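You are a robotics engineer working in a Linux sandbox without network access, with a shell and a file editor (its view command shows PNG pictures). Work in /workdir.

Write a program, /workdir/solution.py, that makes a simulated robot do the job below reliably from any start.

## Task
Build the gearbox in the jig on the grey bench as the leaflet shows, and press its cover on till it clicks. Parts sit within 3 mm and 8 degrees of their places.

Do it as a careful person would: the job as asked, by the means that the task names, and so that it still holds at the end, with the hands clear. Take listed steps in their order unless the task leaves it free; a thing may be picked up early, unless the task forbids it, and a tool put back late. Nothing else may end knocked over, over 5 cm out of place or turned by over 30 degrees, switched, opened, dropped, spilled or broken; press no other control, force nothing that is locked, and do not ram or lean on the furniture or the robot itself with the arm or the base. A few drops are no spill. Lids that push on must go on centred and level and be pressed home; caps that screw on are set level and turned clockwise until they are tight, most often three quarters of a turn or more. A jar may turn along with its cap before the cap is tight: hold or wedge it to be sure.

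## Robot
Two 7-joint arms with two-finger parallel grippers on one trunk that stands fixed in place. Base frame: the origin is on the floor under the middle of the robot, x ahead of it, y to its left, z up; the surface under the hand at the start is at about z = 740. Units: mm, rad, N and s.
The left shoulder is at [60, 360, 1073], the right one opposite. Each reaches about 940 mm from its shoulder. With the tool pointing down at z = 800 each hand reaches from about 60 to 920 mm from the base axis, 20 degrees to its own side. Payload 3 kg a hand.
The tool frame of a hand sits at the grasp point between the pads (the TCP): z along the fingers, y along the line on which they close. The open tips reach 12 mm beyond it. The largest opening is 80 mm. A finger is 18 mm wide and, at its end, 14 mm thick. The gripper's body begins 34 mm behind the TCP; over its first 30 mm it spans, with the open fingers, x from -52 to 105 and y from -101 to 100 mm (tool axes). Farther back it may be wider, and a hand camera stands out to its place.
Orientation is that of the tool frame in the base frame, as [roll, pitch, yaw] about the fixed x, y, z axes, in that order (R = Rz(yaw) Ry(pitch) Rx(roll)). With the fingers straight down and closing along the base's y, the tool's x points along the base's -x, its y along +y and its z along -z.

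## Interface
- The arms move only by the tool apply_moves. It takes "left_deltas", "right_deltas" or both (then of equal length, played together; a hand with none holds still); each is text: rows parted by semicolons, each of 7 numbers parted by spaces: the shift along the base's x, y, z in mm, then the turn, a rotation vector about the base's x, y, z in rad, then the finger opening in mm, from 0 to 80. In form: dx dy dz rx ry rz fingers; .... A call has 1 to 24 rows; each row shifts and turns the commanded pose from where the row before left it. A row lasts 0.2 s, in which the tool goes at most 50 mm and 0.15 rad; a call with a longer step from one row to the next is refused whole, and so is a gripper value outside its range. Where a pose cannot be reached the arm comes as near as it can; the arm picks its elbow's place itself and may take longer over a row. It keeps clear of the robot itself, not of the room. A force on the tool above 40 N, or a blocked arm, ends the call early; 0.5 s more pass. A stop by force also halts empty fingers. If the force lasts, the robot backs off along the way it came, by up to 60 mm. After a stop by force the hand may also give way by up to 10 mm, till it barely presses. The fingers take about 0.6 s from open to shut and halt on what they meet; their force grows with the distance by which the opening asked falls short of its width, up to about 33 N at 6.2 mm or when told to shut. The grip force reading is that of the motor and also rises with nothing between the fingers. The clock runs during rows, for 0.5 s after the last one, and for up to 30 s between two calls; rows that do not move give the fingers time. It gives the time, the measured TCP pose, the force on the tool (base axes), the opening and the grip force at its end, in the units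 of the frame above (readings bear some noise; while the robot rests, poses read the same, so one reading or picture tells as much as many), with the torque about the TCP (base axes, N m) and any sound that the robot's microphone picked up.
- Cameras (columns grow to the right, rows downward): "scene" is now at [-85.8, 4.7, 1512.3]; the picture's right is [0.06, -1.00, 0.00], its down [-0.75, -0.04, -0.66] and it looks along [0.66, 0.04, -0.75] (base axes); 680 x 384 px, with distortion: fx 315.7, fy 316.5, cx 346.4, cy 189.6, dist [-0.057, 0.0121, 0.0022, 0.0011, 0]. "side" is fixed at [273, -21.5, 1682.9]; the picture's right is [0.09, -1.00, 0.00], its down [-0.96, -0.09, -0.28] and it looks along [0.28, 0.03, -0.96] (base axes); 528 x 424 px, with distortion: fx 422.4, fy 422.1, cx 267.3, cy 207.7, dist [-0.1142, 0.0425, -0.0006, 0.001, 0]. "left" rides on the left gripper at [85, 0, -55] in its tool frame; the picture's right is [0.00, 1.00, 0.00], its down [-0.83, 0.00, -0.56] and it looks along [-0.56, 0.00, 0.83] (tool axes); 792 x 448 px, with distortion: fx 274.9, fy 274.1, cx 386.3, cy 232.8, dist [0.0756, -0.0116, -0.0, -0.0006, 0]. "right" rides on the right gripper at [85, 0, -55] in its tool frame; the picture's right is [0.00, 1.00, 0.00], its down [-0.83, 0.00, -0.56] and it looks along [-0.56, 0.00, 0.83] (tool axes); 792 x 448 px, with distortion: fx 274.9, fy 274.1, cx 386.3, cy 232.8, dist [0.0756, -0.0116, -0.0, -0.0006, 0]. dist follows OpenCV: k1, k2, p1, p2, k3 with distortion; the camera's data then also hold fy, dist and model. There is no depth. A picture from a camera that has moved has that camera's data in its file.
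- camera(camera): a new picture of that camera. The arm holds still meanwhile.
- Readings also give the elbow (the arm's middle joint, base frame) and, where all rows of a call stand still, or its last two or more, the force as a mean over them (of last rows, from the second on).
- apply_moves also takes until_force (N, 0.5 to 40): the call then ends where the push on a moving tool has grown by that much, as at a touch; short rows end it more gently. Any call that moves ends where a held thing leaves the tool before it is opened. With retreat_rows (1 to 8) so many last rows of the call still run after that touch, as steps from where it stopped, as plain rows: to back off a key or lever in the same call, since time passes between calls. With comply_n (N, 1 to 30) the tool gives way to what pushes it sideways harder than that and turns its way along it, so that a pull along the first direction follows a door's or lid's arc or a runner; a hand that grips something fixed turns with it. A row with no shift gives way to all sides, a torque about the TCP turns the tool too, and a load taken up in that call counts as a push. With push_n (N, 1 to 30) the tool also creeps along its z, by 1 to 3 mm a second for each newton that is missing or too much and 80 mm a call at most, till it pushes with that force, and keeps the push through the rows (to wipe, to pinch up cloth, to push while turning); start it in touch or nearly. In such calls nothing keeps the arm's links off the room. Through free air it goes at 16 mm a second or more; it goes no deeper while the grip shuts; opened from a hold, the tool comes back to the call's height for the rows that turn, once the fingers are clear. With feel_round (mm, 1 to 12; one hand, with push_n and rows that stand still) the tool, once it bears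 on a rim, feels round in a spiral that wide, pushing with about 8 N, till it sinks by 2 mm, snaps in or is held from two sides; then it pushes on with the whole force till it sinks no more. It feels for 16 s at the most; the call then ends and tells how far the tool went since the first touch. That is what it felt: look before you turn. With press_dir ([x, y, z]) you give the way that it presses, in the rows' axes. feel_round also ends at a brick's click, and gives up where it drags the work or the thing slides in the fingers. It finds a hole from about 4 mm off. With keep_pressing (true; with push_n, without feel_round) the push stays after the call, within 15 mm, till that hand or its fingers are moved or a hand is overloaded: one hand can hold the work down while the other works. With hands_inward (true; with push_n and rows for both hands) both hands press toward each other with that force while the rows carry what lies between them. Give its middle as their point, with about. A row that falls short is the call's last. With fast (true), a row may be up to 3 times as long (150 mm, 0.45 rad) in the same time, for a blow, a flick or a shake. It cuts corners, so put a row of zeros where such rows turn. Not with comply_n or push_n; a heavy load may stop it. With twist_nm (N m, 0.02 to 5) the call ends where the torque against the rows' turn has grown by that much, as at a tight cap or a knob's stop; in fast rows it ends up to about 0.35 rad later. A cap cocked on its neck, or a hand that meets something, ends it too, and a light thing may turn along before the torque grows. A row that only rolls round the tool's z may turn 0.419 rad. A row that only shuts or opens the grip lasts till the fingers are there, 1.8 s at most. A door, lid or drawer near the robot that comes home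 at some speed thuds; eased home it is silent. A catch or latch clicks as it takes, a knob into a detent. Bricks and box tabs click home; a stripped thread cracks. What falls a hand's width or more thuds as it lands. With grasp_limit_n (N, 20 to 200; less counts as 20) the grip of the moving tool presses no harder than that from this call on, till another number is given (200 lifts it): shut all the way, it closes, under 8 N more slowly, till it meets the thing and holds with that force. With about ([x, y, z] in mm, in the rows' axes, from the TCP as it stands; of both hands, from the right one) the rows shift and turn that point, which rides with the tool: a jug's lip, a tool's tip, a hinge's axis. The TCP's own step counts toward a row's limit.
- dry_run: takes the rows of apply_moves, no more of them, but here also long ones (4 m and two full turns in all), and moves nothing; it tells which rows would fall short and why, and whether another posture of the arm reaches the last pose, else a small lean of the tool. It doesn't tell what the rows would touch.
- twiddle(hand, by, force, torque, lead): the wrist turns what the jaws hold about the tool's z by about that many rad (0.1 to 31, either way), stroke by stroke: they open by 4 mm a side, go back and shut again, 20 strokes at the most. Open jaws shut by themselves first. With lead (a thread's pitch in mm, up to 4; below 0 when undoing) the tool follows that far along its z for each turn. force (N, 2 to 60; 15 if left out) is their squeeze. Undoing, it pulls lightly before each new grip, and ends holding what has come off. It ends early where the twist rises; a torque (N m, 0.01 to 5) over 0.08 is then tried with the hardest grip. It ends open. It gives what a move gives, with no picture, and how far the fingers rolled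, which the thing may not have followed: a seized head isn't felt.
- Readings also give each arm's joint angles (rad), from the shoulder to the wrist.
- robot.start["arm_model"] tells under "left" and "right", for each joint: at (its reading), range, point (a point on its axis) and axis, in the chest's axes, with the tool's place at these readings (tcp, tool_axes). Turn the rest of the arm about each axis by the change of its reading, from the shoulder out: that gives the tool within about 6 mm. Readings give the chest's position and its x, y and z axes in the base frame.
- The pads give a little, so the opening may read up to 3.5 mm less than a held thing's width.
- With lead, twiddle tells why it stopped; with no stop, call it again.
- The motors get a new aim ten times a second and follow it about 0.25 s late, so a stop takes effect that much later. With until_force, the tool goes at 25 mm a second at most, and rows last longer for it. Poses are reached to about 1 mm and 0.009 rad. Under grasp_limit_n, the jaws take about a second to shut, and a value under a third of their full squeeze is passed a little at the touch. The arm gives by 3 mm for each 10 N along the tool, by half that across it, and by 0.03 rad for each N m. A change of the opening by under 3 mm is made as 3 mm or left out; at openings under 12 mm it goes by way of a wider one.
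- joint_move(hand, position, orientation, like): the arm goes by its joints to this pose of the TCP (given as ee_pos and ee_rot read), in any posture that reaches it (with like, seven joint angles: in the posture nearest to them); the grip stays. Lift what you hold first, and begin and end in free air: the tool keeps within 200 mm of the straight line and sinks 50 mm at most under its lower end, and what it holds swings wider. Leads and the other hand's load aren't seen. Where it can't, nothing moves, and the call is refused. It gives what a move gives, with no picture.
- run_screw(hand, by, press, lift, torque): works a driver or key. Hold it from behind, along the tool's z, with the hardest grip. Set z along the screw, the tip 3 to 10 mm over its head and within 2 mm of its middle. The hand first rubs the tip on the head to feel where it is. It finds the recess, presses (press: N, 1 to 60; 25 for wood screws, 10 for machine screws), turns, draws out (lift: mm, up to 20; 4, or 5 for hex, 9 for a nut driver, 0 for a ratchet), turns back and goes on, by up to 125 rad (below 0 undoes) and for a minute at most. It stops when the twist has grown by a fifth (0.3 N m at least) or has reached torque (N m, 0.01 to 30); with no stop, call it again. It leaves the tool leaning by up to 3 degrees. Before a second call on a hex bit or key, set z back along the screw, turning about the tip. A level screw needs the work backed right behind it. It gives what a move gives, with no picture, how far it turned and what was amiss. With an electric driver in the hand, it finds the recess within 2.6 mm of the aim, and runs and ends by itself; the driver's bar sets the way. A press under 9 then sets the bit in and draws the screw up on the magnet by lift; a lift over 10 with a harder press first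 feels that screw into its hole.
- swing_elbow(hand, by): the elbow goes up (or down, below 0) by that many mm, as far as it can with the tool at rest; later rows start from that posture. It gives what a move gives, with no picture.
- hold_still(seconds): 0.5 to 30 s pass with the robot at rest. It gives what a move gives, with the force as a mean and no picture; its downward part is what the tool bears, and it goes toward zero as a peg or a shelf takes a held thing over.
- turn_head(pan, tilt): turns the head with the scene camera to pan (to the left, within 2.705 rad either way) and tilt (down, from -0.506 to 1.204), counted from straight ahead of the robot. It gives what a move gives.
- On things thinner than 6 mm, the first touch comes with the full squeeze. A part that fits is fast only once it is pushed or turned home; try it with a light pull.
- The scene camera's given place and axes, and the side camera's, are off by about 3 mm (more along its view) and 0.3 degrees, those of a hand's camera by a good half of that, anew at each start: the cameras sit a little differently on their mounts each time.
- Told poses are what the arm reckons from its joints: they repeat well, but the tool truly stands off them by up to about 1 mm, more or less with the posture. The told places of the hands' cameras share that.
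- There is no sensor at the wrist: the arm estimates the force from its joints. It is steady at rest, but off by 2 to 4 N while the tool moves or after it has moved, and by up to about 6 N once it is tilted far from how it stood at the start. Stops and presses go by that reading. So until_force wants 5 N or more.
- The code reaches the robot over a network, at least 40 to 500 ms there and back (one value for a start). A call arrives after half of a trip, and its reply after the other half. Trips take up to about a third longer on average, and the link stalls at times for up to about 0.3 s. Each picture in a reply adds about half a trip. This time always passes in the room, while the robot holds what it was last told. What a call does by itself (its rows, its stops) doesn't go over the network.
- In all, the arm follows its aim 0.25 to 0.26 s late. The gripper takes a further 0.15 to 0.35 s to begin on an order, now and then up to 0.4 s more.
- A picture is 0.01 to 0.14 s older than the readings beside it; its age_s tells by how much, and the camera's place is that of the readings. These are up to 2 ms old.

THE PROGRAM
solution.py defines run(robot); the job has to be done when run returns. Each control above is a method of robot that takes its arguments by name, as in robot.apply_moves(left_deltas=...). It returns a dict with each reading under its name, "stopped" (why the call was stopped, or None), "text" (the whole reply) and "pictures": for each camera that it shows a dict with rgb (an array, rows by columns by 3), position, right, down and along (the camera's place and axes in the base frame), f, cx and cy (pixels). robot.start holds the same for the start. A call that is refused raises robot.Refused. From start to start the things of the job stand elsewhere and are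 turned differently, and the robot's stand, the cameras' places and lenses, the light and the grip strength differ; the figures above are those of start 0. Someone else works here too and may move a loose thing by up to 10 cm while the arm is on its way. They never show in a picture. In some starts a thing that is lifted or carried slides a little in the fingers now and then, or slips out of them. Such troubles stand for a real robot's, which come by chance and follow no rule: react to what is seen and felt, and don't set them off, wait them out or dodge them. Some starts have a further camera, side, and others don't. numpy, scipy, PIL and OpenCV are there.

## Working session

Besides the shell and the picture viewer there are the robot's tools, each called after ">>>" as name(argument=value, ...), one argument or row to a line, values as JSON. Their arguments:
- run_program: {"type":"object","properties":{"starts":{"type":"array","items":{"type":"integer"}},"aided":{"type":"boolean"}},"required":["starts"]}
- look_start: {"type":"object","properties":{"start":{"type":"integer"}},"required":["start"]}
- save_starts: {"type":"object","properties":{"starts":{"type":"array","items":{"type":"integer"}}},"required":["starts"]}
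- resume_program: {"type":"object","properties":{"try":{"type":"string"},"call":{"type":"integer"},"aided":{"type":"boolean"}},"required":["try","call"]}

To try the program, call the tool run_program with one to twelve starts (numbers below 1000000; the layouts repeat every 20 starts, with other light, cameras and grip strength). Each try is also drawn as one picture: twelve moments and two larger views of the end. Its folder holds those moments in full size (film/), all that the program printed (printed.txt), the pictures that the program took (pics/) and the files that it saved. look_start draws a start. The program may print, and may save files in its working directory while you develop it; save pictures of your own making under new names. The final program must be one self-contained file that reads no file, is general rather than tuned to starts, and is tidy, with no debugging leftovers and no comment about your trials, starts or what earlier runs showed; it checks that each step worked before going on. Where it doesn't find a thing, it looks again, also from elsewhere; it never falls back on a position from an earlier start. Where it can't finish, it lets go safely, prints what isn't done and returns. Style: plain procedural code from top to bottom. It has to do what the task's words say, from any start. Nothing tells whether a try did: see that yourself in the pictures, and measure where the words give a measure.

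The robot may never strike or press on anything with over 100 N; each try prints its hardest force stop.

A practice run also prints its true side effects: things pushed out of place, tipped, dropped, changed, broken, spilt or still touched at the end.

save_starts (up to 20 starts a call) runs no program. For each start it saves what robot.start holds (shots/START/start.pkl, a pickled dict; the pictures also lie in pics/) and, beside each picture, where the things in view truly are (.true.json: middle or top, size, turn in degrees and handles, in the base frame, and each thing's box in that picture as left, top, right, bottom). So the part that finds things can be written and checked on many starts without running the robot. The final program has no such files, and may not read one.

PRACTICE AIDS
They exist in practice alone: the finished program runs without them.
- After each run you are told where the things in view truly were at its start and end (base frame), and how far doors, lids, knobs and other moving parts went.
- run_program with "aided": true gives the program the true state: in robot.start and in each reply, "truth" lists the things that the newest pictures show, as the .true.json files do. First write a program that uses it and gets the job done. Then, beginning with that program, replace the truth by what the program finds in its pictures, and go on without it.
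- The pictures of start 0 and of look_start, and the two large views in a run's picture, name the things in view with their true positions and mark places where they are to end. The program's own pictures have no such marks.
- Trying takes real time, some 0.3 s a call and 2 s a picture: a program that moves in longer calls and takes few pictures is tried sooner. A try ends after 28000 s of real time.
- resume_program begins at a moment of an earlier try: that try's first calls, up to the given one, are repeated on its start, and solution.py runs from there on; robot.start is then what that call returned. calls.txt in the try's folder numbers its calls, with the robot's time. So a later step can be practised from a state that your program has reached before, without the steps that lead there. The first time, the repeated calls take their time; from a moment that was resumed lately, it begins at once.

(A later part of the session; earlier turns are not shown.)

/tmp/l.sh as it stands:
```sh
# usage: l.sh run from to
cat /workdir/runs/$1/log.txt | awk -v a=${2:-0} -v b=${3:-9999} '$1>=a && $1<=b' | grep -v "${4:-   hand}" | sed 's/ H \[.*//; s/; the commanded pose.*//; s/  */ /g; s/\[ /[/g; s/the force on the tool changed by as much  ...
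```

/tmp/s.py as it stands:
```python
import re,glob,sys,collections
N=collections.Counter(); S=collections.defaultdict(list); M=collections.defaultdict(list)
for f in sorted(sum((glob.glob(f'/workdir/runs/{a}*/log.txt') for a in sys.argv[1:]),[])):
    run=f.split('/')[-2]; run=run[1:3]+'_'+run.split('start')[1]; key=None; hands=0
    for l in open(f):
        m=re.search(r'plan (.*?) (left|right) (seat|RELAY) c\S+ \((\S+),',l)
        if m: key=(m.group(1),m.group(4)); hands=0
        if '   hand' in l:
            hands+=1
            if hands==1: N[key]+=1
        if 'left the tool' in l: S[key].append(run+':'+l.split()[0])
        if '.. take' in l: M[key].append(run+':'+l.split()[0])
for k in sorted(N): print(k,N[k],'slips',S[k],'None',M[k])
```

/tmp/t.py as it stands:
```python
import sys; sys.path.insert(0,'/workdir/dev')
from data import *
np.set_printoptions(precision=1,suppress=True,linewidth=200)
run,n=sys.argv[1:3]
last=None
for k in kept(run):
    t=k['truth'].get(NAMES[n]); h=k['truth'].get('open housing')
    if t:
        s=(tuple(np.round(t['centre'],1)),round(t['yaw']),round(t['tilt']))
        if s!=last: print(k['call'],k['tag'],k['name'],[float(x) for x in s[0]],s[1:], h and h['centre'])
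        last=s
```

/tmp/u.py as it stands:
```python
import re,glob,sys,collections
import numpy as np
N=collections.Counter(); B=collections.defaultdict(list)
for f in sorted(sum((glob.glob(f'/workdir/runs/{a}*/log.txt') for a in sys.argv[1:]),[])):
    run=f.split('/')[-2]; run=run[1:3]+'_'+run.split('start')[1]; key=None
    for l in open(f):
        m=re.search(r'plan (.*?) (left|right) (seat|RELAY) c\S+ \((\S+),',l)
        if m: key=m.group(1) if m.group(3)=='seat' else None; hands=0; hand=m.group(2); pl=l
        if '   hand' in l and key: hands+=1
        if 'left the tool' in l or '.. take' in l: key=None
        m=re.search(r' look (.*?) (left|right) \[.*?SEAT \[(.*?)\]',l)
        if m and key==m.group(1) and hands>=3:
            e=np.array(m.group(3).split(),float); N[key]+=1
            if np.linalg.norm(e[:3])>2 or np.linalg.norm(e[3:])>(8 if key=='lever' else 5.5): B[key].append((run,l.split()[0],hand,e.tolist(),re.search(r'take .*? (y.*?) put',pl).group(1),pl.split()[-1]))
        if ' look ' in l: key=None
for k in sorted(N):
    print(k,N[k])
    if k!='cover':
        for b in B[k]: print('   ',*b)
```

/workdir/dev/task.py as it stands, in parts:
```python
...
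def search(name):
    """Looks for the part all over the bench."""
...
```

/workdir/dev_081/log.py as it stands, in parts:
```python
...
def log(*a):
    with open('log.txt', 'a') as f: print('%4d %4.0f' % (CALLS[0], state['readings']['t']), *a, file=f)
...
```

>>> run_program(
  starts=[132,133,134,135,136,137,138,139,140,141,142,143],
  aided=true,
)

```text
start 132: the program ran to its end; ended at 663 s after 513 calls; force stops 0; side effects: none; picture: runs/088_start132/film.png
truly, at the start (base frame, mm): pinion motor middle [715.0, 307.0, 748.0], turned -58.0 degrees; yellow crown gear middle [587.0, -59.0, 745.0], turned -1.0 degrees; blue spur gear middle [675.0, 247.0, 760.0], turned -90.0 degrees; green cam gear middle [675.0, 163.0, 760.0], turned -90.0 degrees; white plunger middle [675.0, -110.0, 757.0], turned 90.0 degrees; black lever middle [717.0, -75.0, 747.0], turned -14.0 degrees; labelled cover middle [775.0, -135.0, 754.0], turned -90.0 degrees; pond disc middle [700.0, -355.0, 754.0], turned -90.0 degrees; orange fish middle [830.0, -310.0, 759.0], turned -140.0 degrees; orange fish middle [830.0, -354.0, 759.0], turned -90.0 degrees; open housing middle [715.0, 30.0, 754.0], turned -90.0 degrees; orange fish middle [830.0, -398.0, 759.0], turned -40.0 degrees; purple fish middle [830.0, -442.0, 759.0], turned -115.0 degrees; purple fish middle [830.0, -486.0, 759.0], turned -65.0 degrees
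truly, at the end (base frame, mm): pinion motor middle [715.0, 68.0, 757.0], turned -90.0 degrees; yellow crown gear middle [716.0, 47.0, 758.0], turned -91.0 degrees; blue spur gear middle [715.0, 38.0, 758.0], turned -91.0 degrees; green cam gear middle [716.0, 31.0, 758.0], turned -90.0 degrees; white plunger middle [715.0, -6.0, 754.0], turned 90.0 degrees; black lever middle [721.0, 12.0, 757.0], turned -90.0 degrees; labelled cover middle [716.0, 30.0, 764.0], turned -90.0 degrees; game motor middle [666.0, -730.0, 748.0], turned -4.0 degrees; game tub middle [715.0, -569.0, 755.0], turned -90.0 degrees
The gearbox is built and its cover has clicked.

start 133: the program ran to its end; ended at 839 s after 524 calls; force stops 0; side effects: none; picture: runs/088_start133/film.png
truly, at the start (base frame, mm): pinion motor middle [678.0, 113.0, 748.0], turned 133.0 degrees; yellow crown gear middle [719.0, -94.0, 745.0], turned 68.0 degrees; blue spur gear middle [575.0, 197.0, 760.0], turned -90.0 degrees; green cam gear middle [575.0, 113.0, 760.0], turned -90.0 degrees; white plunger middle [575.0, -160.0, 757.0], turned 90.0 degrees; black lever middle [634.0, -180.0, 747.0], turned 36.0 degrees; labelled cover middle [675.0, -185.0, 754.0], turned -90.0 degrees; open housing middle [615.0, -20.0, 754.0], turned -90.0 degrees; pond disc middle [600.0, -405.0, 754.0], turned -90.0 degrees
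truly, at the end (base frame, mm): pinion motor middle [616.0, 19.0, 757.0], turned -90.0 degrees; yellow crown gear middle [615.0, -2.0, 758.0], turned -90.0 degrees; blue spur gear middle [616.0, -11.0, 758.0], turned -90.0 degrees; green cam gear middle [615.0, -19.0, 758.0], turned -90.0 degrees; white plunger middle [614.0, -55.0, 754.0], turned 91.0 degrees; black lever middle [620.0, -37.0, 757.0], turned -91.0 degrees; labelled cover middle [615.0, -19.0, 764.0], turned -89.0 degrees; game tub middle [615.0, -619.0, 755.0], turned -90.0 degrees; game motor middle [566.0, -781.0, 748.0], turned -4.0 degrees; pond disc middle [600.0, -405.0, 754.0], turned -90.0 degrees; purple fish middle [730.0, -580.0, 759.0], turned -15.0 degrees; purple fish middle [730.0, -536.0, 759.0], turned -65.0 degrees
The gearbox is built and its cover has clicked.

start 134: the program ran to its end; ended at 717 s after 563 calls; force stops 0; side effects: none; picture: runs/088_start134/film.png
truly, at the start (base frame, mm): pinion motor middle [515.0, 97.0, 748.0], turned -17.0 degrees; yellow crown gear middle [548.0, -153.0, 746.0], turned 128.0 degrees; blue spur gear middle [575.0, 197.0, 760.0], turned -90.0 degrees; green cam gear middle [575.0, 113.0, 760.0], turned -90.0 degrees; white plunger middle [575.0, -160.0, 757.0], turned 90.0 degrees; black lever middle [513.0, -240.0, 747.0], turned 118.0 degrees; labelled cover middle [675.0, -185.0, 754.0], turned -90.0 degrees; pond disc middle [600.0, -405.0, 754.0], turned -90.0 degrees; orange fish middle [730.0, -360.0, 759.0], turned -140.0 degrees; open housing middle [615.0, -20.0, 754.0], turned -90.0 degrees; orange fish middle [730.0, -404.0, 759.0], turned -90.0 degrees; orange fish middle [730.0, -448.0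, 759.0], turned -40.0 degrees; purple fish middle [730.0, -492.0, 759.0], turned -115.0 degrees; purple fish middle [730.0, -536.0, 759.0], turned -65.0 degrees; gearbox leaflet middle [854.0, -62.0, 873.0], turned -78.0 degrees
truly, at the end (base frame, mm): pinion motor middle [615.0, 18.0, 757.0], turned -91.0 degrees; yellow crown gear middle [614.0, -2.0, 758.0], turned -89.0 degrees; green cam gear middle [615.0, -19.0, 758.0], turned -90.0 degrees; white plunger middle [615.0, -55.0, 754.0], turned 91.0 degrees; black lever middle [620.0, -37.0, 757.0], turned -89.0 degrees; labelled cover middle [615.0, -20.0, 764.0], turned -90.0 degrees; game tub middle [615.0, -619.0, 755.0], turned -90.0 degrees; game motor middle [566.0, -781.0, 748.0], turned -4.0 degrees; pond disc middle [600.0, -405.0, 754.0], turned -90.0 degrees; purple fish middle [730.0, -580.0, 759.0], turned -15.0 degrees; purple fish middle [730.0, -536.0, 759.0], turned -65.0 degrees
The gearbox is built and its cover has clicked.

start 135: the program ran to its end; ended at 860 s after 537 calls; force stops 0; side effects: none; picture: runs/088_start135/film.png
truly, at the start (base frame, mm): pinion motor middle [518.0, -28.0, 748.0], turned 33.0 degrees; yellow crown gear middle [649.0, 150.0, 745.0], turned 37.0 degrees; blue spur gear middle [575.0, 197.0, 760.0], turned -90.0 degrees; green cam gear middle [575.0, 113.0, 760.0], turned -90.0 degrees; white plunger middle [575.0, -160.0, 757.0], turned 90.0 degrees; black lever middle [543.0, -69.0, 747.0], turned -176.0 degrees; labelled cover middle [676.0, -181.0, 754.0], turned -93.0 degrees; orange fish middle [730.0, -360.0, 759.0], turned -140.0 degrees; orange fish middle [730.0, -404.0, 759.0], turned -90.0 degrees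; pond disc middle [600.0, -405.0, 754.0], turned -90.0 degrees; open housing middle [615.0, -20.0, 754.0], turned -90.0 degrees; orange fish middle [730.0, -448.0, 759.0], turned -40.0 degrees; gearbox leaflet middle [850.0, -94.0, 873.0], turned -87.0 degrees; purple fish middle [730.0, -492.0, 759.0], turned -115.0 degrees; purple fish middle [730.0, -536.0, 759.0], turned -65.0 degrees; purple fish middle [730.0, -580.0, 759.0], turned -15.0 degrees
truly, at the end (base frame, mm): pinion motor middle [616.0, 19.0, 757.0], turned -90.0 degrees; yellow crown gear middle [615.0, -2.0, 758.0], turned -90.0 degrees; blue spur gear middle [615.0, -11.0, 758.0], turned -90.0 degrees; green cam gear middle [615.0, -18.0, 758.0], turned -90.0 degrees; white plunger middle [615.0, -55.0, 754.0], turned 90.0 degrees; black lever middle [620.0, -37.0, 757.0], turned -90.0 degrees; labelled cover middle [615.0, -19.0, 764.0], turned -90.0 degrees; game tub middle [615.0, -619.0, 755.0], turned -90.0 degrees; game motor middle [566.0, -781.0, 748.0], turned -4.0 degrees; pond disc middle [600.0, -405.0, 754.0], turned -90.0 degrees; purple fish middle [730.0, -580.0, 759.0], turned -15.0 degrees; purple fish middle [730.0, -536.0, 759.0], turned -65.0 degrees
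The gearbox is built and its cover has clicked.

start 136: the program ran to its end; ended at 1255 s after 879 calls; force stops 0; side effects: none; picture: runs/088_start136/film.png
truly, at the start (base frame, mm): pinion motor middle [596.0, 63.0, 748.0], turned -36.0 degrees; yellow crown gear middle [761.0, 215.0, 745.0], turned 145.0 degrees; blue spur gear middle [675.0, 197.0, 760.0], turned -90.0 degrees; green cam gear middle [675.0, 113.0, 760.0], turned -90.0 degrees; white plunger middle [675.0, -160.0, 757.0], turned 90.0 degrees; black lever middle [792.0, 82.0, 747.0], turned -133.0 degrees; labelled cover middle [777.0, -62.0, 744.0], turned -91.0 degrees; open housing middle [715.0, -20.0, 754.0], turned -90.0 degrees; pond disc middle [700.0, -405.0, 754.0], turned -90.0 degrees
truly, at the end (base frame, mm): pinion motor middle [715.0, 18.0, 757.0], turned -90.0 degrees; yellow crown gear middle [715.0, -2.0, 758.0], turned -90.0 degrees; green cam gear middle [715.0, -19.0, 758.0], turned 92.0 degrees; white plunger middle [714.0, -56.0, 754.0], turned 90.0 degrees; black lever middle [720.0, -37.0, 757.0], turned -92.0 degrees; labelled cover middle [715.0, -19.0, 764.0], turned -91.0 degrees; game motor middle [666.0, -781.0, 748.0], turned -4.0 degrees; game tub middle [715.0, -620.0, 755.0], turned -90.0 degrees
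The gearbox is built and its cover has clicked.

start 137: the program ran to its end; ended at 939 s after 691 calls; force stops 0; side effects: none; picture: runs/088_start137/film.png
truly, at the start (base frame, mm): pinion motor middle [460.0, -89.0, 748.0], turned 70.0 degrees; yellow crown gear middle [686.0, -49.0, 745.0], turned 88.0 degrees; blue spur gear middle [575.0, 97.0, 760.0], turned -90.0 degrees; green cam gear middle [575.0, 13.0, 760.0], turned -90.0 degrees; white plunger middle [575.0, -260.0, 757.0], turned 90.0 degrees; black lever middle [484.0, -227.0, 747.0], turned 48.0 degrees; labelled cover middle [724.0, -291.0, 744.0], turned -102.0 degrees; pond disc middle [600.0, -505.0, 754.0], turned -90.0 degrees; orange fish middle [730.0, -460.0, 759.0], turned -140.0 degrees; orange fish middle [730.0, -504.0, 759.0], turned -90.0 degrees; orange fish middle [730.0, -548.0, 759.0], turned -40.0 degrees; purple fish middle [730.0, -592.0, 759.0], turned -115.0 degrees; purple fish middle [730.0, -636.0, 759.0], turned -65.0 degrees; open housing middle [615.0, -120.0, 754.0], turned -90.0 degrees; purple fish middle [730.0, -680.0, 759.0], turned -15.0 degrees; game tub middle [615.0, -719.0, 755.0], turned -90.0 degrees
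truly, at the end (base frame, mm): pinion motor middle [615.0, -82.0, 757.0], turned -90.0 degrees; yellow crown gear middle [615.0, -102.0, 758.0], turned 91.0 degrees; blue spur gear middle [616.0, -110.0, 758.0], turned -91.0 degrees; green cam gear middle [615.0, -119.0, 758.0], turned -91.0 degrees; white plunger middle [615.0, -156.0, 754.0], turned 90.0 degrees; black lever middle [621.0, -137.0, 757.0], turned -90.0 degrees; labelled cover middle [615.0, -119.0, 764.0], turned -90.0 degrees; pond disc middle [600.0, -505.0, 754.0], turned -90.0 degrees; game tub middle [615.0, -719.0, 755.0], turned -90.0 degrees; game motor middle [566.0, -881.0, 748.0], turned -4.0 degrees; purple fish middle [730.0, -592.0, 759.0], turned -115.0 degrees; purple fish middle [730.0, -636.0, 759.0], turned -65.0 degrees; orange fish middle [730.0, -548.0, 759.0], turned -40.0 degrees
The gearbox is built and its cover has clicked.

start 138: the program ran to its end; ended at 808 s after 497 calls; force stops 0; side effects: none; picture: runs/088_start138/film.png
truly, at the start (base frame, mm): pinion motor middle [737.0, 244.0, 748.0], turned -75.0 degrees; yellow crown gear middle [780.0, 38.0, 745.0], turned -33.0 degrees; blue spur gear middle [625.0, 197.0, 760.0], turned -90.0 degrees; green cam gear middle [625.0, 113.0, 760.0], turned -90.0 degrees; white plunger middle [625.0, -160.0, 757.0], turned 90.0 degrees; black lever middle [605.0, -54.0, 747.0], turned 104.0 degrees; labelled cover middle [792.0, -155.0, 744.0], turned -95.0 degrees; open housing middle [665.0, -20.0, 754.0], turned -90.0 degrees; pond disc middle [650.0, -405.0, 754.0], turned -90.0 degrees; orange fish middle [780.0, -360.0, 759.0], turned -140.0 degrees; orange fish middle [780.0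, -404.0, 759.0], turned -90.0 degrees; gearbox leaflet middle [931.0, 81.0, 873.0], turned -90.0 degrees; orange fish middle [780.0, -448.0, 759.0], turned -40.0 degrees
truly, at the end (base frame, mm): pinion motor middle [665.0, 19.0, 757.0], turned -90.0 degrees; yellow crown gear middle [665.0, -1.0, 758.0], turned -90.0 degrees; blue spur gear middle [665.0, -10.0, 758.0], turned -89.0 degrees; green cam gear middle [665.0, -18.0, 758.0], turned -90.0 degrees; white plunger middle [664.0, -55.0, 754.0], turned 90.0 degrees; black lever middle [670.0, -37.0, 757.0], turned -91.0 degrees; labelled cover middle [665.0, -19.0, 764.0], turned -90.0 degrees; game motor middle [616.0, -781.0, 748.0], turned -4.0 degrees; game tub middle [665.0, -619.0, 755.0], turned -90.0 degrees; pond disc middle [650.0, -405.0, 754.0], turned -90.0 degrees
The gearbox is built and its cover has clicked.

start 139: the program ran to its end; ended at 816 s after 530 calls; force stops 0; side effects: none; picture: runs/088_start139/film.png
truly, at the start (base frame, mm): pinion motor middle [693.0, 35.0, 748.0], turned -69.0 degrees; yellow crown gear middle [541.0, 104.0, 745.0], turned 150.0 degrees; blue spur gear middle [575.0, 197.0, 760.0], turned -90.0 degrees; green cam gear middle [575.0, 113.0, 760.0], turned -90.0 degrees; white plunger middle [575.0, -160.0, 757.0], turned 90.0 degrees; black lever middle [484.0, -189.0, 747.0], turned 29.0 degrees; labelled cover middle [696.0, -185.0, 750.0], turned -94.0 degrees; pond disc middle [600.0, -405.0, 754.0], turned -90.0 degrees; orange fish middle [730.0, -360.0, 759.0], turned -140.0 degrees; orange fish middle [730.0, -404.0, 759.0], turned -90.0 degrees; open housing middle [615.0, -20.0, 754.0], turned -90.0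 degrees; orange fish middle [730.0, -448.0, 759.0], turned -40.0 degrees; purple fish middle [730.0, -492.0, 759.0], turned -115.0 degrees; gearbox leaflet middle [843.0, 50.0, 873.0], turned -94.0 degrees; purple fish middle [730.0, -536.0, 759.0], turned -65.0 degrees
truly, at the end (base frame, mm): pinion motor middle [615.0, 18.0, 757.0], turned -90.0 degrees; yellow crown gear middle [615.0, -1.0, 758.0], turned -90.0 degrees; blue spur gear middle [616.0, -11.0, 758.0], turned -90.0 degrees; green cam gear middle [615.0, -19.0, 758.0], turned -90.0 degrees; white plunger middle [615.0, -55.0, 754.0], turned 90.0 degrees; black lever middle [620.0, -37.0, 757.0], turned -90.0 degrees; labelled cover middle [615.0, -19.0, 764.0], turned -90.0 degrees; game tub middle [615.0, -619.0, 755.0], turned -90.0 degrees; game motor middle [566.0, -781.0, 748.0], turned -4.0 degrees; pond disc middle [600.0, -405.0, 754.0], turned -90.0 degrees; purple fish middle [730.0, -580.0, 759.0], turned -15.0 degrees; purple fish middle [730.0, -536.0, 759.0], turned -65.0 degrees
The gearbox is built and its cover has clicked.

start 140: the program ran to its end; ended at 771 s after 598 calls; force stops 0; side effects: none; picture: runs/088_start140/film.png
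truly, at the start (base frame, mm): pinion motor middle [470.0, 147.0, 748.0], turned 16.0 degrees; yellow crown gear middle [730.0, 86.0, 745.0], turned -7.0 degrees; blue spur gear middle [575.0, 197.0, 760.0], turned -90.0 degrees; green cam gear middle [575.0, 113.0, 760.0], turned -90.0 degrees; white plunger middle [575.0, -160.0, 757.0], turned 90.0 degrees; black lever middle [560.0, -256.0, 747.0], turned 8.0 degrees; labelled cover middle [715.0, -112.0, 744.0], turned -69.0 degrees; pond disc middle [600.0, -405.0, 754.0], turned -90.0 degrees; open housing middle [615.0, -20.0, 754.0], turned -90.0 degrees; orange fish middle [730.0, -360.0, 759.0], turned -140.0 degrees; orange fish middle [730.0, -404.0, 759.0], turned -90.0 degrees; orange fish middle [730.0, -448.0, 759.0], turned -40.0 degrees; purple fish middle [730.0, -492.0, 759.0], turned -115.0 degrees
truly, at the end (base frame, mm): pinion motor middle [615.0, 17.0, 757.0], turned -90.0 degrees; yellow crown gear middle [615.0, -3.0, 758.0], turned -90.0 degrees; green cam gear middle [615.0, -19.0, 758.0], turned -90.0 degrees; white plunger middle [614.0, -56.0, 754.0], turned 90.0 degrees; black lever middle [620.0, -37.0, 757.0], turned -90.0 degrees; labelled cover middle [615.0, -20.0, 764.0], turned -90.0 degrees; game tub middle [615.0, -619.0, 755.0], turned -90.0 degrees; game motor middle [566.0, -781.0, 748.0], turned -4.0 degrees; pond disc middle [600.0, -405.0, 754.0], turned -90.0 degrees; purple fish middle [730.0, -580.0, 759.0], turned -15.0 degrees; purple fish middle [730.0, -536.0, 759.0], turned -65.0 degrees
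The gearbox is built and its cover has clicked.

start 141: the program ran to its end; ended at 931 s after 712 calls; force stops 0; side effects: none; picture: runs/088_start141/film.png
truly, at the start (base frame, mm): pinion motor middle [695.0, 93.0, 748.0], turned -93.0 degrees; yellow crown gear middle [758.0, 156.0, 745.0], turned -52.0 degrees; blue spur gear middle [625.0, 197.0, 760.0], turned -90.0 degrees; green cam gear middle [625.0, 113.0, 760.0], turned -90.0 degrees; white plunger middle [625.0, -160.0, 757.0], turned 90.0 degrees; black lever middle [648.0, -272.0, 747.0], turned 60.0 degrees; labelled cover middle [725.0, -185.0, 754.0], turned -90.0 degrees; pond disc middle [650.0, -405.0, 754.0], turned -90.0 degrees; open housing middle [665.0, -20.0, 754.0], turned -90.0 degrees; orange fish middle [780.0, -360.0, 759.0], turned -140.0 degrees; orange fish middle [780.0, -404.0, 759.0], turned -90.0 degrees; orange fish middle [780.0, -448.0, 759.0], turned -40.0 degrees; gearbox leaflet middle [903.0, -99.0, 873.0], turned -79.0 degrees; purple fish middle [780.0, -492.0, 759.0], turned -115.0 degrees
truly, at the end (base frame, mm): pinion motor middle [665.0, 18.0, 757.0], turned -91.0 degrees; yellow crown gear middle [665.0, -2.0, 758.0], turned -90.0 degrees; blue spur gear middle [665.0, -11.0, 758.0], turned -91.0 degrees; green cam gear middle [665.0, -19.0, 758.0], turned -90.0 degrees; white plunger middle [665.0, -56.0, 754.0], turned 90.0 degrees; black lever middle [670.0, -37.0, 757.0], turned -90.0 degrees; labelled cover middle [665.0, -19.0, 764.0], turned -90.0 degrees; game motor middle [616.0, -781.0, 748.0], turned -4.0 degrees; game tub middle [665.0, -619.0, 755.0], turned -90.0 degrees; pond disc middle [650.0,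 -405.0, 754.0], turned -90.0 degrees
The gearbox is built and its cover has clicked.

start 142: the program ran to its end; ended at 722 s after 596 calls; force stops 0; side effects: none; picture: runs/088_start142/film.png
truly, at the start (base frame, mm): pinion motor middle [585.0, 301.0, 748.0], turned 87.0 degrees; yellow crown gear middle [727.0, 33.0, 745.0], turned -119.0 degrees; blue spur gear middle [625.0, 247.0, 760.0], turned -90.0 degrees; green cam gear middle [625.0, 163.0, 760.0], turned -90.0 degrees; white plunger middle [625.0, -110.0, 757.0], turned 90.0 degrees; black lever middle [524.0, -109.0, 747.0], turned -74.0 degrees; labelled cover middle [682.0, -182.0, 744.0], turned -82.0 degrees; pond disc middle [650.0, -355.0, 754.0], turned -90.0 degrees; open housing middle [665.0, 30.0, 754.0], turned -90.0 degrees; orange fish middle [780.0, -310.0, 759.0], turned -140.0 degrees; orange fish middle [780.0, -354.0, 759.0], turned -90.0 degrees
truly, at the end (base frame, mm): pinion motor middle [665.0, 68.0, 757.0], turned -90.0 degrees; yellow crown gear middle [666.0, 48.0, 758.0], turned -91.0 degrees; blue spur gear middle [665.0, 40.0, 758.0], turned -90.0 degrees; green cam gear middle [665.0, 32.0, 758.0], turned -90.0 degrees; white plunger middle [665.0, -5.0, 754.0], turned 90.0 degrees; black lever middle [671.0, 13.0, 757.0], turned -90.0 degrees; labelled cover middle [665.0, 31.0, 764.0], turned -89.0 degrees; game motor middle [616.0, -731.0, 748.0], turned -4.0 degrees; game tub middle [665.0, -569.0, 755.0], turned -90.0 degrees
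The gearbox is built and its cover has clicked.

start 143: the program ran to its end; ended at 611 s after 484 calls; force stops 0; side effects: none; picture: runs/088_start143/film.png
truly, at the start (base frame, mm): pinion motor middle [569.0, -111.0, 748.0], turned -70.0 degrees; yellow crown gear middle [655.0, -194.0, 745.0], turned 126.0 degrees; blue spur gear middle [675.0, 97.0, 760.0], turned -90.0 degrees; green cam gear middle [675.0, 13.0, 760.0], turned -90.0 degrees; white plunger middle [675.0, -260.0, 757.0], turned 90.0 degrees; black lever middle [700.0, -257.0, 748.0], turned -128.0 degrees; labelled cover middle [775.0, -324.0, 754.0], turned -92.0 degrees; pond disc middle [700.0, -505.0, 754.0], turned -90.0 degrees; orange fish middle [830.0, -460.0, 759.0], turned -140.0 degrees; orange fish middle [830.0, -504.0, 759.0], turned -90.0 degrees; orange fish middle [830.0, -548.0, 759.0], turned -40.0 degrees; open housing middle [715.0, -120.0, 754.0], turned -90.0 degrees; purple fish middle [830.0, -592.0, 759.0], turned -115.0 degrees
truly, at the end (base frame, mm): pinion motor middle [716.0, -82.0, 757.0], turned -90.0 degrees; yellow crown gear middle [715.0, -101.0, 758.0], turned -90.0 degrees; blue spur gear middle [716.0, -110.0, 758.0], turned -90.0 degrees; green cam gear middle [716.0, -119.0, 758.0], turned -90.0 degrees; white plunger middle [714.0, -155.0, 754.0], turned 90.0 degrees; black lever middle [721.0, -136.0, 757.0], turned -90.0 degrees; labelled cover middle [716.0, -119.0, 764.0], turned -90.0 degrees; pond disc middle [700.0, -505.0, 754.0], turned -90.0 degrees
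The gearbox is built and its cover has clicked.
```

```bash
cd /workdir; grep -h final runs/088*/log.txt | sed 's/  */ /g; s/\[ /[/g'; python /tmp/s.py 088; python /tmp/u.py 088; for s in $(seq 132 143); do echo "== $s"; sh /tmp/l.sh 088_start$s | grep -E '!!|\.\. |NO PLAN' | grep -v -E "calibrate|touch|snap" | cut -c1-110; done
```

```text
 513 663 final mot[0 0 0 0 0] cro[1 1 0 -1 0] spu[2 0 0 -1 0] cam[0 1 0 0 0] plu[1 0 0 0 0] lev[1 1 1 0 0] cov[1 1 -1 0 0]
 524 838 final mot[-1 1 0 0 0] cro[0 0 0 0 0] spu[1 1 0 0 0] cam[0 0 0 0 0] plu[0 -1 0 1 0] lev[0 0 1 -1 0] cov[0 0 -1 1 0]
 563 717 final mot[-1 0 0 -1 0] cro[0 -1 0 1 0] spu[0 0 0 1 0] cam[0 0 0 0 0] plu[-1 0 0 1 0] lev[-1 0 1 1 0] cov[0 0 -1 0 0]
 537 860 final mot[-2 1 0 0 0] cro[0 0 0 0 0] spu[0 0 0 0 0] cam[-2 0 0 0 0] plu[-1 0 0 0 0] lev[-1 0 1 0 0] cov[-1 0 -1 0 0]
 879 1255 final mot[-1 0 0 0 0] cro[0 0 0 0 0] spu[0 0 0 0 0] cam[0 0 0 2 0] plu[0 -1 0 0 0] lev[-1 0 1 -2 0] cov[-1 0 -1 -1 0]
 691 939 final mot[-1 -1 0 0 0] cro[0 -1 0 1 0] spu[-1 0 0 -1 0] cam[0 -1 0 -1 0] plu[0 -1 0 0 0] lev[-1 0 1 0 0] cov[-1 -1 -1 0 0]
 497 808 final mot[-2 0 0 0 0] cro[-2 0 0 0 0] spu[-1 0 0 1 0] cam[-2 0 0 0 0] plu[-1 -1 0 0 0] lev[-1 0 1 -1 0] cov[-1 0 -1 0 0]
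 530 816 final mot[-1 0 0 0 0] cro[-2 0 0 0 0] spu[0 1 0 0 0] cam[0 0 0 0 0] plu[-1 0 0 0 0] lev[-1 0 1 0 0] cov[-1 0 -1 0 0]
 598 771 final mot[0 0 0 0 0] cro[0 0 0 0 0] spu[0 0 0 1 0] cam[0 0 0 0 0] plu[0 -1 0 0 0] lev[-1 0 1 0 0] cov[0 0 -1 0 0]
 712 931 final mot[-1 0 0 -1 0] cro[0 0 0 0 0] spu[0 0 0 -1 0] cam[0 0 0 0 0] plu[0 0 0 0 0] lev[-1 0 1 0 0] cov[-1 0 -1 0 0]
 596 722 final mot[0 0 0 0 0] cro[0 1 0 -1 0] spu[0 0 0 0 0] cam[0 0 0 0 0] plu[0 0 0 0 0] lev[0 1 1 0 0] cov[0 0 -1 1 0]
 484 611 final mot[-1 1 0 0 0] cro[-2 0 0 0 0] spu[-1 1 0 0 0] cam[0 1 0 0 0] plu[-1 -1 0 0 0] lev[-2 1 1 0 0] cov[-1 1 -1 0 0]
('cam gear', '11.7') 12 slips [] None []
('cam gear', '12.2') 16 slips [] None ['88_136:269', '88_136:338', '88_137:391', '88_141:314']
('cover', '24') 18 slips [] None ['88_136:811']
('cover', '72.1') 3 slips [] None []
('crown gear', '1.5') 1 slips [] None ['88_137:200']
('crown gear', '13.8') 7 slips ['88_137:164', '88_143:107'] None []
('crown gear', '2.2') 14 slips [] None ['88_134:114']
('lever', '13') 2 slips [] None []
('lever', '28.6') 2 slips [] None ['88_136:610']
('lever', '6.4') 16 slips ['88_134:409', '88_136:515'] None []
('motor', '20') 15 slips ['88_142:69'] None ['88_142:71']
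('motor', '31') 1 slips [] None []
('plunger', '7.5') 13 slips [] None ['88_132:289']
('spur gear', '2.3') 13 slips ['88_140:205'] None []
cam gear 12
cover 14
crown gear 13
    88_140 133 left [-0.1, 1.2, 1.5, 11.8, -0.1, 0.5] y-7 p-11 r21 4.0
lever 12
motor 12
plunger 12
spur gear 12
== 132
 289 360 .. take ['plunger'] None
== 133
== 134
 114 162 .. take ['crown gear'] None
 409 490 !!  {} stopped in row 12 (right hand): the held thing left the tool
 409 492 .. travel ['right', 'lever'] False
== 135
== 136
 269 343 .. take ['cam gear'] None
 279 353 .. look_at ['cam gear', 'right'] False
 312 400 .. search ['cam gear'] True
 338 432 .. take ['cam gear'] None
 481 608 .. search ['lever'] True
 515 648 !!  {} stopped in row 3 (left hand): the held thing left the tool
 515 649 .. travel ['left', 'lever'] False
 534 695 NO PLAN lever
 539 707 .. nudge ['lever'] True
 547 717 NO PLAN lever
 553 748 .. nudge ['lever'] True
 610 839 .. take ['lever'] None
 635 892 .. nudge ['lever'] True
 811 1174 .. take ['cover'] None
== 137
 164 242 !!  {} stopped in row 5 (right hand): the held thing left the tool
 164 244 .. travel ['right', 'crown gear'] False
 200 293 .. take ['crown gear'] None
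 391 540 .. take ['cam gear'] None
== 138
== 139
 455 712 .. in_reach ['right'] False
== 140
 205 278 !!  {} stopped in row 2 (left hand): the held thing left the tool
 205 279 .. travel ['left', 'spur gear'] False
 217 291 .. look_at ['spur gear', 'left'] False
 245 328 .. search ['spur gear'] True
== 141
 314 405 .. take ['cam gear'] None
== 142
 69 111 !!  {} stopped in row 4 (left hand): the held thing left the tool
 71 116 .. take ['motor'] None
== 143
 107 157 !!  {} stopped in row 14 (right hand): the held thing left the tool
 107 160 .. travel ['right', 'crown gear'] False
```

```bash
cd /workdir; grep -c "look cover.*SEAT" runs/088*/log.txt | tr '\n' ' '; echo; grep -h "look cover.*SEAT" runs/088*/log.txt | sed 's/  */ /g; s/\[ /[/g; s/ H .*//'; sh /tmp/l.sh 088_start136 700 880 xxx
```

```text
runs/088_start132/log.txt:1 runs/088_start133/log.txt:1 runs/088_start134/log.txt:1 runs/088_start135/log.txt:3 runs/088_start136/log.txt:1 runs/088_start137/log.txt:1 runs/088_start138/log.txt:1 runs/088_start139/log.txt:1 runs/088_start140/log.txt:1 runs/088_start141/log.txt:3 runs/088_start142/log.txt:1 runs/088_start143/log.txt:1 
 505 649 look cover left ['0.99'] SEAT [0.2 -0.3 1.2 -1.4 -0.4 -0.1] T[0.1 -0.5 1.5] y-90 t0
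 516 820 look cover right ['0.99'] SEAT [-0.6 -0.4 1.1 0.6 -0.2 0.7] T[0. 0. 0.] y-89 t0
 555 702 look cover right ['0.97'] SEAT [-0.1 -0.3 1.1 2.8 -0.5 -0.3] T[0.1 -0.2 -0.7] y-90 t0
 412 665 look cover right ['0.99'] SEAT [-0. 2.5 3.2 -2.5 1.9 0.3] T[0.2 0.2 -1.3] y-90 t3
 420 673 look cover right ['0.98'] SEAT [-0.2 2.5 3.1 -0.8 1.8 0.3] T[0.3 -0.1 -1.2] y-90 t3
 529 842 look cover right ['0.99'] SEAT [-0.3 0.1 1.7 1.1 -0.5 0.5] T[-0.1 -0.3 -0.5] y-90 t0
 871 1238 look cover right ['0.99'] SEAT [-0.6 -0.2 1.3 -0.7 -0.3 -0.7] T[-0.1 -0.3 -0.5] y-91 t0
 683 923 look cover right ['0.99'] SEAT [-0.4 -0.1 1.1 0.7 -0. 0.1] T[-0.2 -0.8 -0.1] y-90 t0
 489 789 look cover right ['0.96'] SEAT [-0.2 -0. 1. 2.4 -0.5 -0.2] T[0.2 -0.9 -0.5] y-90 t0
 522 798 look cover right ['0.96'] SEAT [0. 0.1 1.3 -0.3 0.1 -0.4] T[0. 0.1 0.1] y-90 t0
 590 755 look cover right ['1.00'] SEAT [-0.2 -0.2 1.5 1. -0.6 0.2] T[-0.1 0.1 -0.5] y-90 t0
 589 757 look cover right ['1.00'] SEAT [0.1 -2. 3.6 4. -3.5 -0.4] T[-0.1 -0.9 -1. ] y-91 t5
 597 762 look cover right ['1.00'] SEAT [0.4 -2. 4. 4.5 -3.6 -0.5] T[-0.1 -0.6 -1.3] y-91 t5
 704 914 look cover right ['0.99'] SEAT [0.2 0.1 1.2 -1.7 -0.4 0. ] T[-0.6 -0.7 -0.7] y-90 t0
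 588 706 look cover right ['0.99'] SEAT [-0.3 -0.3 1.3 0.1 -0.3 0.8] T[0.3 -0. -0.1] y-89 t0
 476 596 look cover right ['0.99'] SEAT [-0.2 0.1 1.4 0.4 -0.4 -0.3] T[-0.4 -0.4 -0.2] y-90 t0
 711 1033 look lever right ['1.01'] at [411. -20.7 749.3]  T[-0. -0.1 0.4] y61 t25
 713 1033 plan lever right seat c11.9 (6.4, 12.4) take [414.4 -15.1 759.6] y-119 p-23 r-1 put [720.4 -34.8 773.9] y89 p0 r0 drop 4.5
 716 1038 hand [0.5 0.5 0.8] [0.1 -0.1 -0.2] 1.00 gap 12.7 T[-0. -0.1 0.4] y61 t25 
 722 1045 hand [-0. 0.2 0.2] [-0.1 -0.1 -0. ] 1.00 gap 5.3 T[0.1 -0.2 0.4] y61 t25 
 726 1054 hand [-0. 0.3 0.6] [-0. -0.1 -0.2] 0.95 gap 5.3 T[0.4 -0.3 -0.7] y-90 t2 Hagain [0.9 -0.1 0.1] 0.90
 748 1078 look lever right ['0.75', '0.72'] SEAT [-0.3 0.2 -0.3 2.1 -0.6 -0.1] T[-0.5 -0.5 0.6] y-90 t0
 754 1096 look motor right ['0.84'] SEAT [-0.6 0. -0.1 -0.1 -1.9 -0.1] T[-0.4 0.2 -0.1] y-90 t0
 760 1103 look crown gear right ['0.89'] SEAT [-0. 0.2 0.2 -1.9 -0.2 0.9] T[-0.3 -0.3 -0.5] y-91 t22
 766 1110 look spur gear right ['0.98'] SEAT [-0.4 0.3 0.2 -0.7 -0.2 0.4] T[-0.3 -0.1 -0.5] y-90 t22
 772 1118 look cam gear right ['1.02'] SEAT [-0.4 -0.2 -0.1 -0.5 -0.3 2.5] T[0.1 -0.8 -0.4] y91 t158
 778 1125 look plunger right ['1.00'] SEAT [0.3 0.6 0.3 -0.2 -0.1 -0.3] T[-0.4 0.1 -1. ] y89 t0
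 784 1133 look lever right ['0.80', '0.76'] SEAT [-0.4 0. 0.1 1.2 -0.2 0.6] T[-0.4 -0.6 0.3] y-90 t0
 798 1159 look cover right ['1.02'] at [777.9 -62.2 740.1]  T[-0.9 0.3 -0.8] y-91 t0
 800 1159 plan cover right seat c6.0 (24, 30) take [778. -60.8 755.5] y89 p-6 r0 put [715.2 -18.9 780.8] y89 p-6 r0 drop 4.8
 803 1165 hand [0.3 0.4 0.2] [0.1 -0.2 -0.5] 0.97 gap 29.8 T[-0.9 0.3 -0.8] y-91 t0 
 809 1171 hand [-0. 2.1 -0.9] [-0.1 0.2 -0.3] 0.95 gap 23.2 T[-0.1 0.3 1.2] y-91 t1 
 811 1174 .. take ['cover'] None
 821 1185 look cover right ['1.02'] at [778.2 -62.1 740.6]  T[-0.2 0.1 -1.3] y-91 t0
 823 1185 plan cover right seat c8.1 (24, 30) take [778.4 -60.6 756. ] y89 p-6 r0 put [715.2 -18.9 780.8] y89 p-6 r0 drop 4.8
 826 1191 hand [0.1 -0.1 0.3] [0.3 0.2 -0.2] 0.97 gap 30.1 T[-0.2 0.1 -1.3] y-91 t0 
 843 1208 hand [-0. 0.5 0.3] [0.2 0.1 -0.3] 0.96 gap 23.6 T[-0.4 0.1 -0.3] y-91 t1 
 846 1212 hand [-0. -0.5 1.1] [0.2 0.2 -0.1] 0.96 gap 23.2 T[-0.3 0.5 -2. ] y-90 t0 
 871 1238 look cover right ['0.99'] SEAT [-0.6 -0.2 1.3 -0.7 -0.3 -0.7] T[-0.1 -0.3 -0.5] y-91 t0
 874 1243 !!  {'until_force': 5} stopped in row 2 (right hand): touch
 874 1244 press 5 10.1 None [-0.7, 0.6, 0.6]
 875 1246 press 15 9.3 None [-4.8, -0.6, 15.4]
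 876 1246 !!  {'push_n': 25} None snap
 876 1248 press 25 8.4 snap [-9.3, -4.5, 25.8]
 879 1255 final mot[-1 0 0 0 0] cro[0 0 0 0 0] spu[0 0 0 0 0] cam[0 0 0 2 0] plu[0 -1 0 0 0] lev[-1 0 1 -2 0] cov[-1 0 -1 -1 0]
 879 1255 end 1758
```

```bash
cd /workdir; sh /tmp/l.sh 088_start136 225 360 xxx;  sh /tmp/l.sh 088_start137 375 410 xxx; sh /tmp/l.sh 088_start141 295 330 xxx
```

```text
 227 291 look spur gear left ['0.89'] SEAT [-0.1 0. 0.2 -1.7 0.2 -0.9] T[-0.4 -1. 0.7] y-90 t22
 235 301 look cam gear left ['0.93'] at [675.4 114.1 759.4]  T[-0.4 -1.1 0.6] y-90 t0
 237 301 plan cam gear left RELAY c17.3 (11.7, 17.7) take [669. 114.1 769.4] y0 p0 r0 put [589.7 -20. 756.3] y0 p0 r0 drop -10.8
 240 305 hand [0. -0.1 0.1] [-0. -0. 0.] 0.56 gap 18.0 T[-0.4 -1.1 0.6] y-90 t0 
 244 309 hand [-0. -0.3 0.2] [-0. 0. -0.] 0.23 gap 10.2 T[-0.4 -0.9 0.6] y-89 t1 
 264 338 look cam gear right ['0.94'] at [596.4 -20.3 744.6]  T[-0.4 -0.7 0.4] y-89 t15
 266 338 plan cam gear right seat c0.8 (12.2, 24.5) take [597.2 -22.3 758.2] y89 p0 r9 put [713.6 -21.5 775.4] y89 p0 r0 drop 4.0
 269 343 hand [0. 0. 0.] [-0. 0. -0.] 0.00 gap 24.8 T[49.6 84.3 0.4] y48 t169 
 269 343 .. take ['cam gear'] None
 279 353 look cam gear right ['0.05'] at [596.4 -20.3 744.6]  T[49.6 84.3 0.4] y48 t169
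 279 353 .. look_at ['cam gear', 'right'] False
 312 400 look cam gear left ['0.91'] at [646.4 64.7 743.9]  T[-0.4 -0.7 1.1] y48 t169
 312 400 .. search ['cam gear'] True
 321 414 look cam gear right ['0.88'] at [646. 63.7 745. ]  T[-0. 0.3 0. ] y48 t169
 323 414 plan cam gear right seat c1.1 (12.2, 24.5) take [645.4 61.6 758.5] y48 p0 r10 put [713.6 -21.5 775.4] y89 p0 r0 drop 4.0
 326 419 hand [-0.1 -0.1 -0.3] [-0.2 -0. -0. ] 0.84 gap 24.5 T[-0. 0.3 0. ] y48 t169 
 336 429 hand [0. -1.6 -0.1] [0.1 -0. 0.1] 0.65 gap 11.5 T[-1.9 -1.7 0. ] y46 t157 
 338 432 .. take ['cam gear'] None
 348 442 look cam gear right ['0.91'] at [644.9 62.4 744.4]  T[-0.9 -0.4 -0.4] y45 t162
 350 442 plan cam gear right seat c2.7 (12.2, 24.5) take [644.1 60.4 757.9] y48 p0 r9 put [713.6 -21.5 775.4] y89 p0 r0 drop 4.0
 353 446 hand [-0.1 0.1 -0.6] [-0.2 0. 0. ] 0.85 gap 24.2 T[-0.9 -0.4 -0.4] y45 t162 
 391 540 .. take ['cam gear'] None
 408 565 look cam gear right ['0.97'] at [498.1 -102. 744.7]  T[-0.1 -0. -0.7] y-91 t18
 410 565 plan cam gear right seat c0.2 (12.2, 24.5) take [499. -103.9 758.2] y92 p0 r9 put [614. -120.5 775.4] y89 p0 r0 drop 4.0
 314 405 .. take ['cam gear'] None
 324 415 look cam gear left ['0.92'] at [554.7 -18.9 744.3]  T[0.3 -0.1 -0.3] y-90 t18
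 327 420 plan cam gear right seat c2.2 (12.2, 24.5) take [555.4 -21. 757.8] y86 p0 r10 put [663.2 -21.3 775.6] y89 p0 r0 drop 4.0
```

```bash
cd /workdir; sh /tmp/l.sh 088_start135 370 540 xxx | grep -v "^ *[0-9]* [0-9]* hand .*gap \(29\|30\)"; sh /tmp/l.sh 088_start141 545 600 xxx; python /tmp/t.py 088_start141 cover | tail -12
```

```text
 380 621 look cover right ['1.02'] at [676.2 -180.5 750.5]  T[-0.2 -0.5 -1.2] y-93 t0
 382 621 plan cover right seat c1.5 (24, 30) take [675.1 -177.5 763.9] y86 p0 r-5 put [615.1 -17.1 778.7] y89 p0 r0 drop 4.8
 392 637 hand [0.1 0.3 0.1] [-0.7 0.4 -0.4] 0.89 gap 23.8 T[0. -0.4 -0.2] y-93 t1 
 395 642 hand [0.1 0.4 0.2] [-0.6 0.4 -0.4] 0.90 gap 23.8 T[0.4 0.1 0.1] y-91 t5 
 412 665 look cover right ['0.99'] SEAT [-0. 2.5 3.2 -2.5 1.9 0.3] T[0.2 0.2 -1.3] y-90 t3
 420 673 look cover right ['0.98'] SEAT [-0.2 2.5 3.1 -0.8 1.8 0.3] T[0.3 -0.1 -1.2] y-90 t3
 422 673 plan cover right RELAY c15.0 (24, 30) take [617.9 -17.3 779.1] y90 p-1 r1 put [430. -17. 756.] y89 p0 r0 drop -19.9
 431 686 hand [0.1 -0.4 -0.1] [-0.4 0.3 -0.2] 0.94 gap 23.4 T[0.5 -0.1 -1.2] y-90 t3 
 444 707 look cover right ['1.02'] at [429.1 -21.2 740.6]  T[-0. 0.2 -1.3] y-90 t0
 450 717 look motor right ['0.86'] SEAT [-0.6 0.4 -0.1 0.9 -2.5 -0.5] T[0.5 0.2 0.2] y-90 t0
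 456 726 look crown gear right ['0.83', '0.79'] SEAT [0.1 -0.3 0.4 -0.9 -0.2 0.5] T[0.3 -0.2 -0.8] y-90 t68
 462 740 look spur gear right ['1.00'] SEAT [0. -0.1 -0. 0.8 -0.3 -0.1] T[0.1 0.1 -0.4] y-90 t22
 468 749 look cam gear right ['1.02'] SEAT [-0.5 -0.9 -0. -0.2 -0.3 0.1] T[-0.2 0. -0.3] y-91 t22
 474 758 look plunger right ['0.97'] SEAT [0.4 0.4 0.5 -0.3 0.3 -0.5] T[0.4 0. -1.1] y90 t0
 480 768 look lever right ['0.80', '0.73'] SEAT [-1.6 -0.1 -0.2 1. -0.2 -0.4] T[-0. -0.8 0.8] y-90 t0
 494 796 look cover right ['1.02'] at [429.1 -21.1 740.7]  T[0. 0. -1.4] y-90 t0
 496 796 plan cover right seat c0.0 (24, 30) take [428.8 -1. 756.2] y89 p0 r-1 put [615.2 -0.1 780.5] y89 p0 r0 drop 4.8
 512 818 hand [0. -0. -0.4] [-0.2 0.5 -0. ] 0.96 gap 23.4 T[0.3 0. -0.4] y-90 t1 
 515 824 hand [0. -0. -0.2] [-0.2 0.5 0. ] 0.95 gap 23.4 T[0.3 -0.8 -0.2] y-90 t1 
 529 842 look cover right ['0.99'] SEAT [-0.3 0.1 1.7 1.1 -0.5 0.5] T[-0.1 -0.3 -0.5] y-90 t0
 532 847 !!  {'until_force': 5} stopped in row 2 (right hand): touch
 532 848 press 5 10.6 None [0.0, 2.9, 2.9]
 533 851 press 15 10.1 None [-3.3, 0.0, 14.9]
 534 851 !!  {'push_n': 25} None snap
 534 853 press 25 8.7 snap [-6.5, -2.1, 25.4]
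 537 860 final mot[-2 1 0 0 0] cro[0 0 0 0 0] spu[0 0 0 0 0] cam[-2 0 0 0 0] plu[-1 0 0 0 0] lev[-1 0 1 0 0] cov[-1 0 -1 0 0]
 537 860 end 1598
 560 724 hand [0. -0.1 0.3] [-0.2 0.3 -0.1] 0.96 gap 23.5 T[0.2 -0.6 -0.6] y-90 t0 
 563 728 hand [0. -0.1 0.4] [-0.2 0.3 -0. ] 0.97 gap 23.5 T[-0.4 -0.5 -0.6] y-90 t0 
 589 757 look cover right ['1.00'] SEAT [0.1 -2. 3.6 4. -3.5 -0.4] T[-0.1 -0.9 -1. ] y-91 t5
 597 762 look cover right ['1.00'] SEAT [0.4 -2. 4. 4.5 -3.6 -0.5] T[-0.1 -0.6 -1.3] y-91 t5
 599 762 plan cover right RELAY c15.0 (24, 30) take [662.5 -15.9 777.9] y89 p3 r-4 put [474. -17. 754.] y89 p0 r0 drop -20.2
46 look motor [725.0, -185.0, 754.0] (-90, 0) [665.0, -20.0, 754.0]
560 hand cover [726.0, -185.0, 755.0] (-90, 0) [665.0, -20.0, 754.0]
563 hand cover [664.0, -20.0, 782.0] (-90, 0) [665.0, -20.0, 754.0]
589 look cover [663.0, -20.0, 768.0] (-91, 5) [665.0, -20.0, 754.0]
621 look cover [474.0, -19.0, 744.0] (-91, 0) [665.0, -20.0, 754.0]
684 hand cover [474.0, -19.0, 745.0] (-90, 1) [665.0, -20.0, 754.0]
687 hand cover [665.0, -19.0, 782.0] (-90, 1) [665.0, -20.0, 754.0]
704 look cover [665.0, -20.0, 766.0] (-90, 0) [665.0, -20.0, 754.0]
```

```bash
cd /workdir; python - <<'E'
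import glob,re
for f in sorted(glob.glob('runs/0[5-8]*/log.txt')):
    L=open(f).read().split('\n')
    for i,l in enumerate(L):
        if 'plan cover' in l and ' seat ' in l:
            m=re.search(r'take .*? y(-?\d+) p(-?\d+) r(-?\d+) put .* y(-?\d+) p(-?\d+) r(-?\d+)',l)
            if abs(int(m[3]))>=3:
                prev=[x for x in L[:i] if 'look cover' in x][-1]
                out=[]
                for x in L[i+1:]:
                    if 'hand [' in x: out.append(re.search(r'gap ([\d.]+)',x)[1]+':'+(re.search(r' t(\d+)',x) or [0,'?'])[1])
                    elif 'look cover' in x: out.append(re.sub(r' +',' ',x[x.find('SEAT'):x.find(' H ')])[:70]); break
                print(f[5:18], 't0',re.search(r' t(\d+)',prev)[1], 'take p,r',m[2],m[3],'put',m[5],m[6],*out)
E
```

```text
055_start72/l t0 30 take p,r 5 -16 put 6 0 
055_start72/l t0 30 take p,r 5 -16 put 6 0 30.0:30 23.5:26 23.5:9 SEAT [-0.3 0.2 1.2 -0.5 -0.1 -1.9] T[ 0.4 0.2 -0.2] y-92 t0
055_start75/l t0 0 take p,r 0 -6 put 0 0 29.5:0 23.8:0 23.8:6 SEAT [ 0.1 -0.3 1.7 0.8 -0.4 0.6] T[ 0.1 -0.1 -0.5] y-90 t0
055_start77/l t0 0 take p,r 0 3 put 0 0 30.4:0 23.5:1 23.5:1 SEAT [-0.5 2.3 2. -2.6 3.1 0.4] T[0.3 0.3 0.1] y-89 t3
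063_start95/l t0 0 take p,r 0 -5 put 0 0 30.0:0 23.6:0 
063_start95/l t0 0 take p,r -6 -6 put -6 0 30.4:0 23.6:0 23.6:7 SEAT [-0.1 -0. 1.7 1.7 -0.2 0.8] T[-0.2 0.2 -0.3] y-89 t0
076_start115/ t0 0 take p,r 0 -6 put 0 0 29.9:0 23.7:1 23.7:6 SEAT [-1. -0.1 1.1 0.8 -0.4 0.1] T[ 0.3 -0.3 0.2] y-90 t0
081_start122/ t0 0 take p,r 0 4 put 0 0 30.2:0 23.6:4 23.5:0 SEAT [-0. -0.1 1.7 -2. 0.1 -0.4] T[-0.1 -1. -0.4] y-90 t0
088_start133/ t0 0 take p,r 0 -5 put 0 0 30.2:0 24.1:3 24.1:8 SEAT [-0.6 -0.4 1.1 0.6 -0.2 0.7] T[0. 0. 0.] y-89 t0
088_start135/ t0 0 take p,r 0 -5 put 0 0 30.0:0 23.8:1 23.8:5 SEAT [-0. 2.5 3.2 -2.5 1.9 0.3] T[ 0.2 0.2 -1.3] y-90 t3
088_start138/ t0 0 take p,r 0 -8 put 0 0 27.4:0 23.6:0 23.6:8 SEAT [-0.2 -0. 1. 2.4 -0.5 -0.2] T[ 0.2 -0.9 -0.5] y-90 t0
```

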